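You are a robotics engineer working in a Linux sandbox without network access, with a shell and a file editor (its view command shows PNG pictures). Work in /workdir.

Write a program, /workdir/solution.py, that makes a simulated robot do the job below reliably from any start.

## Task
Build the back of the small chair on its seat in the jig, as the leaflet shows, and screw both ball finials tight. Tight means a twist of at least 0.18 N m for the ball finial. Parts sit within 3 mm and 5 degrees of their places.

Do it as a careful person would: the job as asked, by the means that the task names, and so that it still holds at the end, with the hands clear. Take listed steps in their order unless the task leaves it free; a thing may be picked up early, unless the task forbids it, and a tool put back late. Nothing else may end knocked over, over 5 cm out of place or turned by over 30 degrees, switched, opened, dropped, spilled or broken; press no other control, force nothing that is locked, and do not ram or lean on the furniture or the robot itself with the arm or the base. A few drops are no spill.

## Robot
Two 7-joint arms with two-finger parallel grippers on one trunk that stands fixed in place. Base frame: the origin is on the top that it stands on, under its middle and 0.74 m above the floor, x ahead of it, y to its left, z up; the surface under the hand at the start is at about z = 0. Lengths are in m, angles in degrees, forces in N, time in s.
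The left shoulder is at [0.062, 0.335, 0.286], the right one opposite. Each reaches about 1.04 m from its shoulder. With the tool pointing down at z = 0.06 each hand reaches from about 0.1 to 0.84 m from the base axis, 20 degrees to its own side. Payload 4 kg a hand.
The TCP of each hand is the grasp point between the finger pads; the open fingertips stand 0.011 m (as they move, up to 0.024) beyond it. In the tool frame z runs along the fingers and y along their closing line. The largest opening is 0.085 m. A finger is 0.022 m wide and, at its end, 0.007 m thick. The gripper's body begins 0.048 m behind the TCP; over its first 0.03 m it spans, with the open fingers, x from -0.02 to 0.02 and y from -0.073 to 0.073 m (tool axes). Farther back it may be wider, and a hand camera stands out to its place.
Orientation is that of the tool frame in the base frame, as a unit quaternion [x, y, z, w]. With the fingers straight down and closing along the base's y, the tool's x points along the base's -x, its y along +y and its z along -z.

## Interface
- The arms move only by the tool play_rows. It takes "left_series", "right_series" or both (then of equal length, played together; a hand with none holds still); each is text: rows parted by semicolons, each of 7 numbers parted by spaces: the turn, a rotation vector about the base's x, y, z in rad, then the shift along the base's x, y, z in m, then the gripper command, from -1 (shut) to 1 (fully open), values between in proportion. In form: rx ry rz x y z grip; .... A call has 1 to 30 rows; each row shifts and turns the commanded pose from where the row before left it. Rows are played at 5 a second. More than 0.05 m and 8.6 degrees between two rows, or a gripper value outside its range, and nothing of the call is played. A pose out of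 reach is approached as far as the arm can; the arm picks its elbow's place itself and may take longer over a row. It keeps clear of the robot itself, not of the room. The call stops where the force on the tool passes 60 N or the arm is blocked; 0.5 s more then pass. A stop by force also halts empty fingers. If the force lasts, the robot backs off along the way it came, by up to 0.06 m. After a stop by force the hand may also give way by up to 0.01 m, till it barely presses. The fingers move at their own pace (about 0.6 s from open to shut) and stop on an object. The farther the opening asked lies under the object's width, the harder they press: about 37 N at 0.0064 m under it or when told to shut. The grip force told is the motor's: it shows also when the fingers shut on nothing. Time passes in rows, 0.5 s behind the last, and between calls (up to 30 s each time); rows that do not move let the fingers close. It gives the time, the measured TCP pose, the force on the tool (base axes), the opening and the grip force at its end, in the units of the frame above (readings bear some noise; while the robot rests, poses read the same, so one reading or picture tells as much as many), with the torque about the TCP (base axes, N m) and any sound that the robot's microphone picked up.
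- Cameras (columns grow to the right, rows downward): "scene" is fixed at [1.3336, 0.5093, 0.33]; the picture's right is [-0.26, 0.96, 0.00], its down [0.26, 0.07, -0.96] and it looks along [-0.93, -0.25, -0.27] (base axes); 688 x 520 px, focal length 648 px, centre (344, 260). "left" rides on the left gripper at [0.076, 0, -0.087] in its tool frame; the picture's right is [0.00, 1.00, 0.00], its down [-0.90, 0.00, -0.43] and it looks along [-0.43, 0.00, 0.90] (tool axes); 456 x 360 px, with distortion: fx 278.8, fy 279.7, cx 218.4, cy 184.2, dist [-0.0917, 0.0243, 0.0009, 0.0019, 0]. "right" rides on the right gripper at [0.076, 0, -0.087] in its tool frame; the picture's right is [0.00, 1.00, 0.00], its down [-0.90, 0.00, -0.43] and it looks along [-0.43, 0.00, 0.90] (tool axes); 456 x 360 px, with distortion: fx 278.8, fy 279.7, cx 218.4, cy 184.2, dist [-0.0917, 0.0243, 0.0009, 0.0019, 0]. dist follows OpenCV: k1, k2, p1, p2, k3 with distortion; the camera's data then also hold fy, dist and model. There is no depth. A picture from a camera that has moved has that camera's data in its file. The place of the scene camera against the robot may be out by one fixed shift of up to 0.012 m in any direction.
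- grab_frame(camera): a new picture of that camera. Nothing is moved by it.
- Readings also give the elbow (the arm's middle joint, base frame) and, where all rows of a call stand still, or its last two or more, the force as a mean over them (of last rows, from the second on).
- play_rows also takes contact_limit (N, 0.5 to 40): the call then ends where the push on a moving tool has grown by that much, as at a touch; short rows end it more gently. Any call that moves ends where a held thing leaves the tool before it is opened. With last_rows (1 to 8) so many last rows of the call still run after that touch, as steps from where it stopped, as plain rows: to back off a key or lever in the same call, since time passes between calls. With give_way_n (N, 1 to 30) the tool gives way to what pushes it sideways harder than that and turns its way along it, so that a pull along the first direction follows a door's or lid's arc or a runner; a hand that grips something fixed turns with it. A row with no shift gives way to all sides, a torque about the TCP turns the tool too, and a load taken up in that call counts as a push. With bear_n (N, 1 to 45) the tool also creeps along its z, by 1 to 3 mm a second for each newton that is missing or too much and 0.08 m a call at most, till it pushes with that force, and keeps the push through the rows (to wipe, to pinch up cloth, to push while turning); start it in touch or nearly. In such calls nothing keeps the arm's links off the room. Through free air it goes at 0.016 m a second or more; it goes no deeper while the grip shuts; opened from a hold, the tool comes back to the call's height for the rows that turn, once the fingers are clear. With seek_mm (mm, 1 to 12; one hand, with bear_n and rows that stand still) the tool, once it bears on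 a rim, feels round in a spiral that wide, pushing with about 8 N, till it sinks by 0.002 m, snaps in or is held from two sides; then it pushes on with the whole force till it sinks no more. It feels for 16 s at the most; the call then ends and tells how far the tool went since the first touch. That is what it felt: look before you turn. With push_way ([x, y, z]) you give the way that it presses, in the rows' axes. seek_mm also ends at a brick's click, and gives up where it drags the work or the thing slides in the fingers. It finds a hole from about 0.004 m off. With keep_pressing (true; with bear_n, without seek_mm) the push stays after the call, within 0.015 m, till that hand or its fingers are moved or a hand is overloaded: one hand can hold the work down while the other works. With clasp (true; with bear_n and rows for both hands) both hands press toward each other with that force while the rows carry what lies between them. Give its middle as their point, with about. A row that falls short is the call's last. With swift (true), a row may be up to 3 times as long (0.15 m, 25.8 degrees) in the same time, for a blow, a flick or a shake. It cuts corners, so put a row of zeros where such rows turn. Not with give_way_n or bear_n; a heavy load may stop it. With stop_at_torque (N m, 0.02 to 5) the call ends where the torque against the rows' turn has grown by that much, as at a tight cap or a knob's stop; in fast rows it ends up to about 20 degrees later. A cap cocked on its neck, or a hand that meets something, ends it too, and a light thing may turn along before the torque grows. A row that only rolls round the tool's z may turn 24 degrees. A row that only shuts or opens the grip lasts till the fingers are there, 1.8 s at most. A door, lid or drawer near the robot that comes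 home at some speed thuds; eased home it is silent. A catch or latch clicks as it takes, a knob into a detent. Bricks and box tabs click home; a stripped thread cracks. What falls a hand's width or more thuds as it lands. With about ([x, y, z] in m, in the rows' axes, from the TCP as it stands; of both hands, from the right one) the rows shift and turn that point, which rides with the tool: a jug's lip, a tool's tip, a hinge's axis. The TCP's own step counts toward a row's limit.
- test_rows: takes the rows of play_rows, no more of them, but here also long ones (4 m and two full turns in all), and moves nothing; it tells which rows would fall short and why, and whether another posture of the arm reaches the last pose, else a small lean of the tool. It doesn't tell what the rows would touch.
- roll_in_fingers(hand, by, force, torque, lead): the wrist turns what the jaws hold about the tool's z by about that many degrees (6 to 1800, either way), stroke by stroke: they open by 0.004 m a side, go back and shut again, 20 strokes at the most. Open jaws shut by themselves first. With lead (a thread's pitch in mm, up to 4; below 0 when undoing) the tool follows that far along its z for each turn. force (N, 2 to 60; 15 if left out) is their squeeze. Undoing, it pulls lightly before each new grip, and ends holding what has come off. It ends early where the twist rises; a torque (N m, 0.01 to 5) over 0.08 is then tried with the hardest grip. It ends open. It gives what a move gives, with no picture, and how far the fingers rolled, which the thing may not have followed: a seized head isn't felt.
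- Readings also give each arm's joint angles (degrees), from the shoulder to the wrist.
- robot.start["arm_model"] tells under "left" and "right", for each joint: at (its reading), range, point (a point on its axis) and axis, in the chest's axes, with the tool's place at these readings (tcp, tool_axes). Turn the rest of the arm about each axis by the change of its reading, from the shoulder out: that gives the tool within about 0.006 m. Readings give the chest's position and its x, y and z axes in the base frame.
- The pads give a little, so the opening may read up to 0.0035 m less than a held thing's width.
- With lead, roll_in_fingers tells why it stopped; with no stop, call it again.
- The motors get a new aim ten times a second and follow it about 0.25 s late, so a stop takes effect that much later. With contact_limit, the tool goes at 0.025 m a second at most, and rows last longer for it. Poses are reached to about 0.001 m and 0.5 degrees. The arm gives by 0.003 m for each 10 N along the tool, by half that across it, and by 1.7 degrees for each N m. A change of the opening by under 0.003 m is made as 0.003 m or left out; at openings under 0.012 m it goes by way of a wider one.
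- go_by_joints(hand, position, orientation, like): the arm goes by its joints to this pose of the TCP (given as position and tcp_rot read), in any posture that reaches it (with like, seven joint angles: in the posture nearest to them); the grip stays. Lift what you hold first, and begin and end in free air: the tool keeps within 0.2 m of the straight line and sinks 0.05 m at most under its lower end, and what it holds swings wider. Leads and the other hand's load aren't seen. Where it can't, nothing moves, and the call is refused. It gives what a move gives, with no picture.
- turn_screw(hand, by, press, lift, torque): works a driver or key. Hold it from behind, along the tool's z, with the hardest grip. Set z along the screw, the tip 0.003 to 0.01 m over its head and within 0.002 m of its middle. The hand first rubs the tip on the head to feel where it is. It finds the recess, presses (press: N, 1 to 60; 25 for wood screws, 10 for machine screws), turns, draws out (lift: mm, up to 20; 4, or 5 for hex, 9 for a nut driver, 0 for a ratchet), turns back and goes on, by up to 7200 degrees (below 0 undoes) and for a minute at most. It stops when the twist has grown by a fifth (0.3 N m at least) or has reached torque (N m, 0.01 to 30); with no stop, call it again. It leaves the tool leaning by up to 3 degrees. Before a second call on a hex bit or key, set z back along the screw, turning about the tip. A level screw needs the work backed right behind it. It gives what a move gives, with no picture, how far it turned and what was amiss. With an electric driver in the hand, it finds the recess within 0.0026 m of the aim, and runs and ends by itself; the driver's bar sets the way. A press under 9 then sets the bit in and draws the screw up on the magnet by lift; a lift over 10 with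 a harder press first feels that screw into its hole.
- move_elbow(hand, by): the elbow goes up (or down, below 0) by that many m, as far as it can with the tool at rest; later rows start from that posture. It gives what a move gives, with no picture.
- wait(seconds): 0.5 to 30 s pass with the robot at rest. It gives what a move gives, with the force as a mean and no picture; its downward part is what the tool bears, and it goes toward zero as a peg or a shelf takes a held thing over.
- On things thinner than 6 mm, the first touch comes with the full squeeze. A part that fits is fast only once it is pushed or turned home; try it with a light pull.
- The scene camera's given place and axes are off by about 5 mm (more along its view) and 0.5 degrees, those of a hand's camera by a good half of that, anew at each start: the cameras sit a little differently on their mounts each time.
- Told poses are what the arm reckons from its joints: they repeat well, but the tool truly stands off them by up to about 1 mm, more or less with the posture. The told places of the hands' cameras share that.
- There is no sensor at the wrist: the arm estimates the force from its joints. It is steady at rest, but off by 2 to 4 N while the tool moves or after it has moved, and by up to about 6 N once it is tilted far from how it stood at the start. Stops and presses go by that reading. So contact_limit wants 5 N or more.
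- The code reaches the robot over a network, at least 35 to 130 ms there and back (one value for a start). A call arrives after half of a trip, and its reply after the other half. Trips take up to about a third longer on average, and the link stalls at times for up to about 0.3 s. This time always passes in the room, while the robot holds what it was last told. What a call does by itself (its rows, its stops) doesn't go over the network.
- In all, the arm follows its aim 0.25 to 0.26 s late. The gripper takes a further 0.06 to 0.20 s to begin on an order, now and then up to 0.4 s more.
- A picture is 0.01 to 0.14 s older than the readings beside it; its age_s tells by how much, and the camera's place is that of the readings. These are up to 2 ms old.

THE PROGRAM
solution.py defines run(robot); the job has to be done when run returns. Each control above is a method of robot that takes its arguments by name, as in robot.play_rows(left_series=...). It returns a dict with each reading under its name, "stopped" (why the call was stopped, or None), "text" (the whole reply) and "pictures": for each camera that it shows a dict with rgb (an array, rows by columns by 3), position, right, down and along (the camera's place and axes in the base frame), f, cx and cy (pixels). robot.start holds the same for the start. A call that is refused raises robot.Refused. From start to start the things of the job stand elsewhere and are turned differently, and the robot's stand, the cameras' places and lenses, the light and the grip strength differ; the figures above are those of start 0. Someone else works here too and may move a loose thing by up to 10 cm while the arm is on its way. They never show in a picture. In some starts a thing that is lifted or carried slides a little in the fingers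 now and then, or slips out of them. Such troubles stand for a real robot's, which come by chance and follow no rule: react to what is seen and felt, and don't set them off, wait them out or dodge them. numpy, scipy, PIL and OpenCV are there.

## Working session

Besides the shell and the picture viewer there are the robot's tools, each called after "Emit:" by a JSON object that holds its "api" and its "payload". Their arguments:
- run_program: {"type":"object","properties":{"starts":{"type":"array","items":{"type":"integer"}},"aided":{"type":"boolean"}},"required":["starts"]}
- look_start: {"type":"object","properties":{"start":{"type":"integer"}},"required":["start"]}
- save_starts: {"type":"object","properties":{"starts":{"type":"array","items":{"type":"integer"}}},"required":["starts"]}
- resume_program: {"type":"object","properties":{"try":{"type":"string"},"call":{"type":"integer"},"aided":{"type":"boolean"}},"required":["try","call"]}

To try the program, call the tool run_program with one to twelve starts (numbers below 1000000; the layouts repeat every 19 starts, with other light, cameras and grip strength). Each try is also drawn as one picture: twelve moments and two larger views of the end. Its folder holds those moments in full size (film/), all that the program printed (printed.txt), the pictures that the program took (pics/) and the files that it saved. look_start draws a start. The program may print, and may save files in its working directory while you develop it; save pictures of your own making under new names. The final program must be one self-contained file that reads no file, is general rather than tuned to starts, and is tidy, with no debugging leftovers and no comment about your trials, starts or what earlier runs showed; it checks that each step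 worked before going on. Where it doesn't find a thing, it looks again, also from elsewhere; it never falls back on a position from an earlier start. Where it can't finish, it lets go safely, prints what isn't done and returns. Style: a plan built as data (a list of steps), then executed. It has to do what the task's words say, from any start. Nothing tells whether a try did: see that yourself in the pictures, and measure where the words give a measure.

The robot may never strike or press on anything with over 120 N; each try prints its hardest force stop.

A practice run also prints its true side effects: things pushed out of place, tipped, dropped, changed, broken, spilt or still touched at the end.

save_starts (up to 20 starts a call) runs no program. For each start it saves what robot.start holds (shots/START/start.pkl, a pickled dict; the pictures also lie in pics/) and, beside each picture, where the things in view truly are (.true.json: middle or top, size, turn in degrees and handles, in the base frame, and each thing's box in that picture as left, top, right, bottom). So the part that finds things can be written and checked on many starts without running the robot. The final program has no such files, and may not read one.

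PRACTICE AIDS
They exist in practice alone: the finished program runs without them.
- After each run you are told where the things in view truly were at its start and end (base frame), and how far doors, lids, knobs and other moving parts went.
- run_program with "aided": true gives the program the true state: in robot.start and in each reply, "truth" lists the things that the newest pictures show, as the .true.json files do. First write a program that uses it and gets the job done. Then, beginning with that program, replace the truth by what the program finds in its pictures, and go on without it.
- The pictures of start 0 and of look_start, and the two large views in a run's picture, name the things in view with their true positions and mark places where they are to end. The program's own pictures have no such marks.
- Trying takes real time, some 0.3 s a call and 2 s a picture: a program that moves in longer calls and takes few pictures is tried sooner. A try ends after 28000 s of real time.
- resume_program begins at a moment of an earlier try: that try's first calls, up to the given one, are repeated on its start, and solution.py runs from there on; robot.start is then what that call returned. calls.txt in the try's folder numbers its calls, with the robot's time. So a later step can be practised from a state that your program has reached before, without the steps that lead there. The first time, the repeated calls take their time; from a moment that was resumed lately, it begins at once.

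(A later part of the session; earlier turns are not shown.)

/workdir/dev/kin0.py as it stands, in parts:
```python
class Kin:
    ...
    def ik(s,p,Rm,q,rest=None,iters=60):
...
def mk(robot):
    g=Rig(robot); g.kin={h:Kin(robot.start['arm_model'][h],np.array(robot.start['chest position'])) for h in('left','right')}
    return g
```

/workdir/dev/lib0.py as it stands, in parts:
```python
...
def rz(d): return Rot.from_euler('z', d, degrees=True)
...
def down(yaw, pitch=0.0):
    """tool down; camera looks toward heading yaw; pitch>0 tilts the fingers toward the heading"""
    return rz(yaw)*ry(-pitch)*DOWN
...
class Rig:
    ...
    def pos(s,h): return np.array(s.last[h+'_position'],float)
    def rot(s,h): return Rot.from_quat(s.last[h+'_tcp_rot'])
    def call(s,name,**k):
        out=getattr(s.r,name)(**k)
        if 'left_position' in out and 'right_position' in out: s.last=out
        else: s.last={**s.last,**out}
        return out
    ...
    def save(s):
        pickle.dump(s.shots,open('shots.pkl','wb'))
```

View /tmp/a.png

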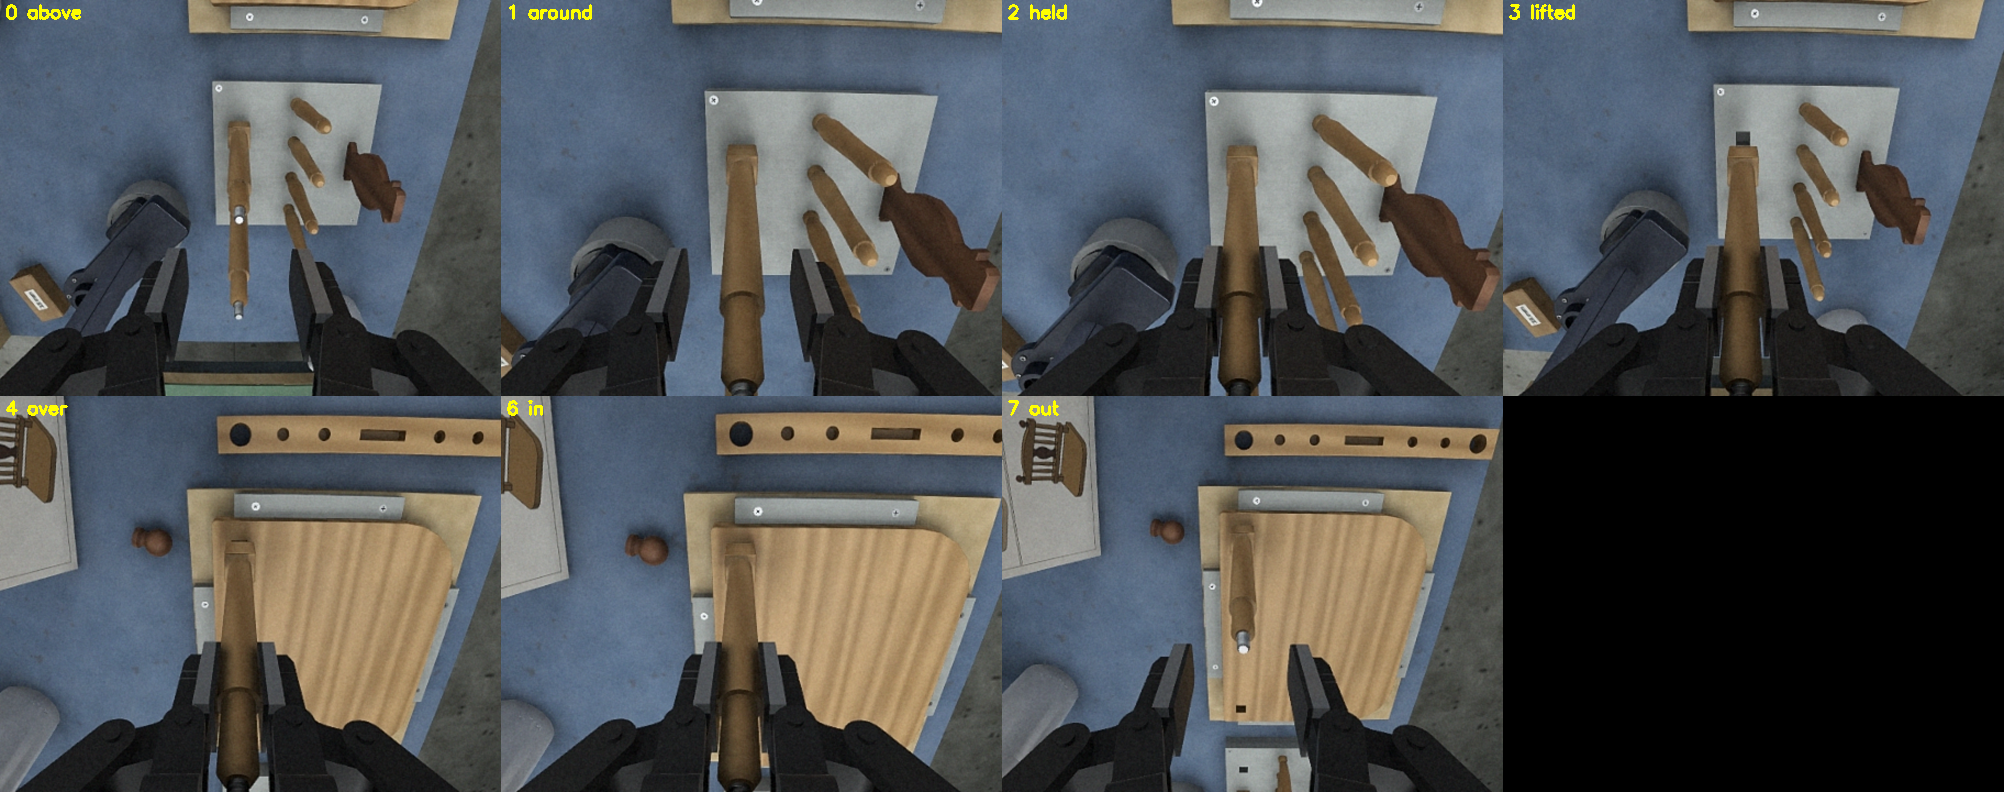

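```bash
cd /workdir; cat > dev/lib1.py <<'E'
class Arm:
    def __init__(s,g,h):
        s.g=g; s.h=h; s.ap=g.pos(h); s.aR=g.rot(h); s.kin=g.kin[h]; s.open=1.0
    @property
    def p(s): return s.g.pos(s.h)
    @property
    def R(s): return s.g.rot(s.h)
    @property
    def F(s): return np.array(s.g.last[s.h+'_force'])
    @property
    def q(s): return np.radians(s.g.last[s.h+'_joint angles'])
    def sync(s):
        s.ap=np.clip(s.ap,s.p-0.0008,s.p+0.0008)
        w=(s.aR*s.R.inv()).as_rotvec(); lim=np.radians(0.4)
        s.aR=Rot.from_rotvec(np.clip(w,-lim,lim))*s.R
    def send(s,rows,free=True,tag='',**k):
        for i in range(0,len(rows),30):
            part=rows[i:i+30]
            out=s.g.call('play_rows',**{s.h+'_series':'; '.join(' '.join('%.6f'%v for v in [*r,s.open]) for r in part)},**k)
            for r in part: s.ap=s.ap+r[3:6]; s.aR=Rot.from_rotvec(r[:3])*s.aR
            if out['stopped']: break
        L=s.g.last; h=s.h
        print('%-10s'%tag,L['t'],'p',s.p,'e',np.round((s.p-s.ap)*1000,1),np.round(np.degrees((s.R*s.aR.inv()).as_rotvec()),1),'F',L[h+'_force'],L[h+'_ft_torque'],'w',L[h+'_width'],np.round(np.degrees(s.q)).astype(int),out['stopped'] or '',{kk:v for kk,v in out.items() if 'went' in kk} or '')
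        if free or out['stopped']: s.sync()
        return out
    def path(s,p,R,step,turn=8.0,wind=0):
        d=np.asarray(p)-s.ap
        if wind:
            D=(R*s.aR.inv()); qq=D.as_quat(); tw=np.degrees(2*math.atan2(qq[2],qq[3])); tw=(tw+180)%360-180
            tw2=tw-360*np.sign(tw); sw=(rz(-tw)*D).as_rotvec()
            n=max(1,math.ceil(np.linalg.norm(d)/step),math.ceil((abs(tw2)+np.degrees(np.linalg.norm(sw)))/turn))
            Rs=[rz(tw2*k/n)*Rot.from_rotvec(sw*k/n)*s.aR for k in range(n+1)]
        else:
            w=(R*s.aR.inv()).as_rotvec()
            n=max(1,math.ceil(np.linalg.norm(d)/step),math.ceil(np.degrees(np.linalg.norm(w))/turn))
            Rs=[Rot.from_rotvec(w*k/n)*s.aR for k in range(n+1)]
        return [np.r_[(Rs[k+1]*Rs[k].inv()).as_rotvec(),d/n] for k in range(n)]
    def margin(s,rows):
        q=s.q; p=s.ap; R=s.aR; m=999
        for r in rows:
            p=p+r[3:]; R=Rot.from_rotvec(r[:3])*R
            q,e=s.kin.ik(p,R.as_matrix(),q,iters=8)
            m=min(m,s.kin.margin(q) if e<0.003 else -999)
        return m
    def go(s,p,R=None,step=0.04,turn=8.0,tag='go',**k):
        R=s.aR if R is None else R
        rows=s.path(p,R,step,turn)
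        if s.margin(rows)<0 and (R*s.aR.inv()).magnitude()>0.3:
            r2=s.path(p,R,step,turn,1)
            if s.margin(r2)>s.margin(rows): rows=r2
        return s.send(rows,tag=tag,**k)
    def settle(s,target,tip=(0,0,0)):
        for i in range(3):
            e=np.asarray(target)-(s.p+s.R.apply(tip))
            d=np.round(e*1000/1.15)/1000
            if not d.any(): break
            s.send([np.r_[0,0,0,d]],tag='settle')
        print('      tip err',np.round((s.p+s.R.apply(tip)-target)*1000,1))
    def jaws(s,w):
        s.open=float(np.clip(w/0.0425-1,-1,1)); return s.send([np.zeros(6)],free=False,tag='jaws')
    def look(s,tag=''): return s.g.look(s.h,tag)
def things(g,name):
    return [t for t in g.last['truth'] if name in t['name']]
def tell(g,name):
    for t in things(g,name): print('      TRUE',t['name'],t['centre'],t['yaw'],t['tilt'],t['foot_top_z'])
U=np.array([1,1,0])/2**.5; V=np.array([-1,1,0])/2**.5; Z=np.array([0,0,1.])
def dirv(d): return np.array([np.cos(np.radians(d)),np.sin(np.radians(d)),0])
def seat_of(g):
    c=np.array(things(g,'seat')[0]['centre']); c0=np.array([0.4313,0.1343,0])
    return c0+U*0.05*round((c-c0)@U/0.05)
E
cat > dev/e4.py <<'E'
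def run(robot):
    g=mk(robot); A=Arm(g,'left'); B=Arm(g,'right')
    SEAT=seat_of(g)
    def S(u,v,z): return SEAT+u*U+v*V+[0,0,z]
    R=down(-135)
    B.go(B.p+[0,0,0.05]); B.go([0.4,-0.45,0.36],down(-80))
    A.go([0.42,0.3,0.35],down(-60))
    print(robot.test_rows(left_series='0 0 -1.3 -0.3 -0.3 0 1'))
    print(robot.test_rows(left_series='0 0 2.3 -0.3 -0.3 0 1; 0 0 0 1 0 0 1'))
    def peg(src,dst,zg,foot,depth,name,high):
        A.open=-0.1
        A.go(np.r_[src[:2],max(A.p[2],0.33)],R)
        A.go(np.r_[src[:2],zg],R,step=0.03); A.settle(np.r_[src[:2],zg])
        A.jaws(0)
        tip=A.R.inv().apply(np.r_[src[:2],foot]-A.p)
        A.go(A.ap+[0,0,0.025],step=0.006)
        A.go(np.r_[A.ap[:2],zg-foot+high],step=0.03)
        A.go(dst+[0,0,zg-foot]+[0,0,high-dst[2]],step=0.03)
        A.go(dst+[0,0,zg-foot+0.003],step=0.02); A.settle(dst+[0,0,0.003],tip)
        A.look('over '+name)
        A.go(A.ap-[0,0,0.003+depth+0.004],step=0.003,contact_limit=10,free=False,tag='insert')
        print('      foot z',A.p+A.R.apply(tip),dst[2]-depth)
        A.jaws(0.035)
        A.go(np.r_[A.ap[:2],0.33],step=0.03)
        tell(g,name)
    peg(S(-0.28,0.09,0),S(0.125,0.095,0.037),0.2,0.006,0.018,'post',0.06)
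    peg(S(-0.35,0.09,0),S(-0.125,0.095,0.037),0.2,0.006,0.018,'post',0.06)
    def rail(name,zg,zend,w):
        t=things(g,name)[0]; c=np.array(t['centre']); yaw=t['yaw']%180+180
        Rr=down(yaw)
        A.open=(w+0.016)/0.0425-1
        A.go(np.r_[c[:2],0.33],Rr); A.go(np.r_[c[:2],0.15]); A.look('above '+name)
        A.go(np.r_[c[:2],zg],step=0.02); A.settle(np.r_[c[:2],zg]); A.jaws(0); A.look('held')
        tip=A.R.inv().apply(np.r_[c[:2],0]-A.p)
        A.go(A.ap+[0,0,0.02],step=0.01); A.go(np.r_[c[:2],0.28+zg],step=0.03)
        A.go(S(0,0.095,0.28+zg),R,step=0.03,turn=6)
        A.go(S(0,0.095,0.256+zg),R,step=0.02); A.settle(S(0,0.095,0.256),tip); A.look('over'); g.look('scene')
        tell(g,name)
        for z in (0.245,0.235,0.22,0.21,0.2,0.17,0.12,0.09,0.075,0.063):
            z=max(z,zend-0.004)
            o=A.go(np.r_[A.ap[:2],z+zg],step=0.004,contact_limit=10,free=False,tag='insert')
            if o['stopped'] or z<zend: break
        print('      foot z',A.p+A.R.apply(tip))
        A.look('in'); g.look('scene')
        A.jaws(w+0.016)
        A.go(np.r_[A.ap[:2],0.33],step=0.03)
        tell(g,name); tell(g,'post')
    rail('lower',0.024,0.067,0.03)
    for us,ud in ((-0.249,0.088),(-0.293,0.052),(-0.337,-0.052),(-0.381,-0.088)):
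        peg(S(us,0.025,0),S(ud,0.095,0.087),0.14,0.012,0.012,'spindle',0.26)
    peg(S(-0.315,-0.045,0),S(0,0.095,0.087),0.135,0.012,0.012,'splat',0.26)
    rail('crest',0.036,0.207,0.022)
    tell(g,'')
    g.save()
E
cat dev/lib0.py dev/kin0.py dev/lib1.py dev/e4.py > solution.py
```

```text
(no output)
```

Emit:
{"api": "run_program", "payload": {"starts": [0], "aided": true}}

```text
start 0: the program ran to its end; ended at 245 s after 157 calls; force stops 0; side effects: none; picture: runs/007_start0/film.png
truly, at the start (base frame, m): chair post middle [0.12, -0.049, 0.123], turned 45.0 degrees; chair post middle [0.17, 0.0, 0.123], turned 45.0 degrees; lower back rail middle [0.611, 0.271, 0.01], turned -44.0 degrees; turned spindle middle [0.144, -0.117, 0.084], turned 45.0 degrees; turned spindle middle [0.175, -0.086, 0.084], turned 45.0 degrees; turned spindle middle [0.206, -0.055, 0.084], turned 45.0 degrees; turned spindle middle [0.238, -0.024, 0.084], turned 45.0 degrees; vase splat middle [0.24, -0.12, 0.084], turned 45.0 degrees; arched crest rail middle [0.699, 0.371, 0.023], turned -67.0 degrees; ball finial middle [0.853, 0.418, 0.013], turned -98.0 degrees; ball finial middle [0.391, 0.351, 0.013], turned 32.0 degrees; leaflet middle [0.41, 0.599, 0.133], turned 39.0 degrees; small chair seat middle [0.431, 0.134, 0.025], turned 45.0 degrees
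truly, at the end (base frame, m): chair post middle [0.276, 0.113, 0.136], turned 45.0 degrees; chair post middle [0.453, 0.29, 0.136], turned 45.0 degrees; lower back rail middle [0.364, 0.201, 0.081], turned -135.0 degrees; turned spindle middle [0.302, 0.14, 0.151], turned 45.0 degrees; turned spindle middle [0.327, 0.165, 0.151], turned 45.0 degrees; turned spindle middle [0.401, 0.238, 0.151], turned 45.0 degrees; turned spindle middle [0.426, 0.264, 0.151], turned 45.0 degrees; vase splat middle [0.364, 0.201, 0.151], turned 45.0 degrees; arched crest rail middle [0.364, 0.202, 0.235], turned -135.0 degrees; ball finial middle [0.853, 0.418, 0.013], turned -98.0 degrees; ball finial middle [0.391, 0.351, 0.013], turned 32.0 degrees; small chair seat middle [0.431, 0.134, 0.025], turned 45.0 degrees
9] [-0.16, -0.18, 0.02] w 0.022 [ 27   4   4 105   0  71 -67]  
      tip err [-0.   0.5  0.3]
      TRUE arched crest rail [0.365, 0.202, 0.279] -135.0 0 [0.256, 0.302]
insert     237.4 p [0.364  0.2011 0.2809] e [-0.1  0.6 -0.1] [-0.1 -0.1 -0.1] F [-0.2, -0.1, 1.9] [-0.01, -0.22, 0.02] w 0.022 [ 27   5   4 106   0  68 -67]  
insert     238.6 p [0.3639 0.2012 0.2706] e [-0.2  0.7 -0.4] [-0.1 -0.   0. ] F [1.2, -0.8, 1.3] [0.01, 0.13, 0.04] w 0.022 [ 27   5   4 108   0  67 -67]  
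insert     240.0 p [0.3635 0.2014 0.2557] e [-0.6  0.9 -0.3] [-0.1 -0.1  0. ] F [0.0, -0.4, 1.6] [0.08, -0.04, -0.03] w 0.022 [ 26   6   4 110   0  64 -67]  
insert     241.2 p [0.364  0.2013 0.2476] e [-0.1  0.8  1.6] [-0.1 -0.   0. ] F [0.7, 0.2, 4.8] [-0.09, 0.16, 0.05] w 0.022 [ 26   7   4 111  -1  62 -67]  
insert     242.5 p [0.3643 0.2011 0.2476] e [0.2 0.6 8.6] [-0.1 -0.1 -0.1] F [0.3, -0.2, 2.4] [0.01, 0.04, 0.02] w 0.022 [ 26   7   4 111   0  62 -67] stopped in row 2 (left hand): the force on the tool changed by as much as was asked; the commanded pose now lies on the row's line, as far along as the tool got 
      foot z [0.3646 0.2019 0.212 ]
jaws       243.7 p [0.3643 0.2011 0.2475] e [0.2 0.6 0.7] [-0.1 -0.1 -0.1] F [0.7, -0.2, 1.7] [0.02, 0.0, 0.0] w 0.0384 [ 26   7   4 111   0  62 -67]  
go         244.9 p [0.3638 0.201  0.3307] e [-0.3  0.5  0.7] [-0.1 -0.3 -0.1] F [-0.3, 0.8, 1.6] [-0.06, -0.18, 0.12] w 0.0384 [ 26   3   4  99   0  78 -68]  
      TRUE arched crest rail [0.364, 0.202, 0.235] -135.0 0 [0.212, 0.258]
      TRUE chair post [0.276, 0.113, 0.136] 45.0 0 [0.019, 0.252]
      TRUE chair post [0.453, 0.29, 0.136] 45.0 0 [0.019, 0.252]
      TRUE chair post [0.276, 0.113, 0.136] 45.0 0 [0.019, 0.252]
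      TRUE chair post [0.453, 0.29, 0.136] 45.0 0 [0.019, 0.252]
      TRUE lower back rail [0.364, 0.201, 0.081] -135.0 0 [0.071, 0.091]
      TRUE turned spindle [0.302, 0.14, 0.151] 45.0 0 [0.079, 0.222]
      TRUE turned spindle [0.327, 0.165, 0.151] 45.0 0 [0.079, 0.222]
      TRUE turned spindle [0.401, 0.238, 0.151] 45.0 0 [0.079, 0.222]
      TRUE turned spindle [0.426, 0.264, 0.151] 45.0 0 [0.079, 0.222]
      TRUE vase splat [0.364, 0.201, 0.151] 45.0 0 [0.079, 0.222]
      TRUE arched crest rail [0.364, 0.202, 0.235] -135.0 0 [0.212, 0.258]
      TRUE ball finial [0.853, 0.418, 0.013] -98.0 83 [-0.002, 0.028]
      TRUE ball finial [0.391, 0.351, 0.013] 32.0 83 [-0.002, 0.028]
      TRUE small chair seat [0.431, 0.134, 0.025] 45.0 0 [0.012, 0.037]
```

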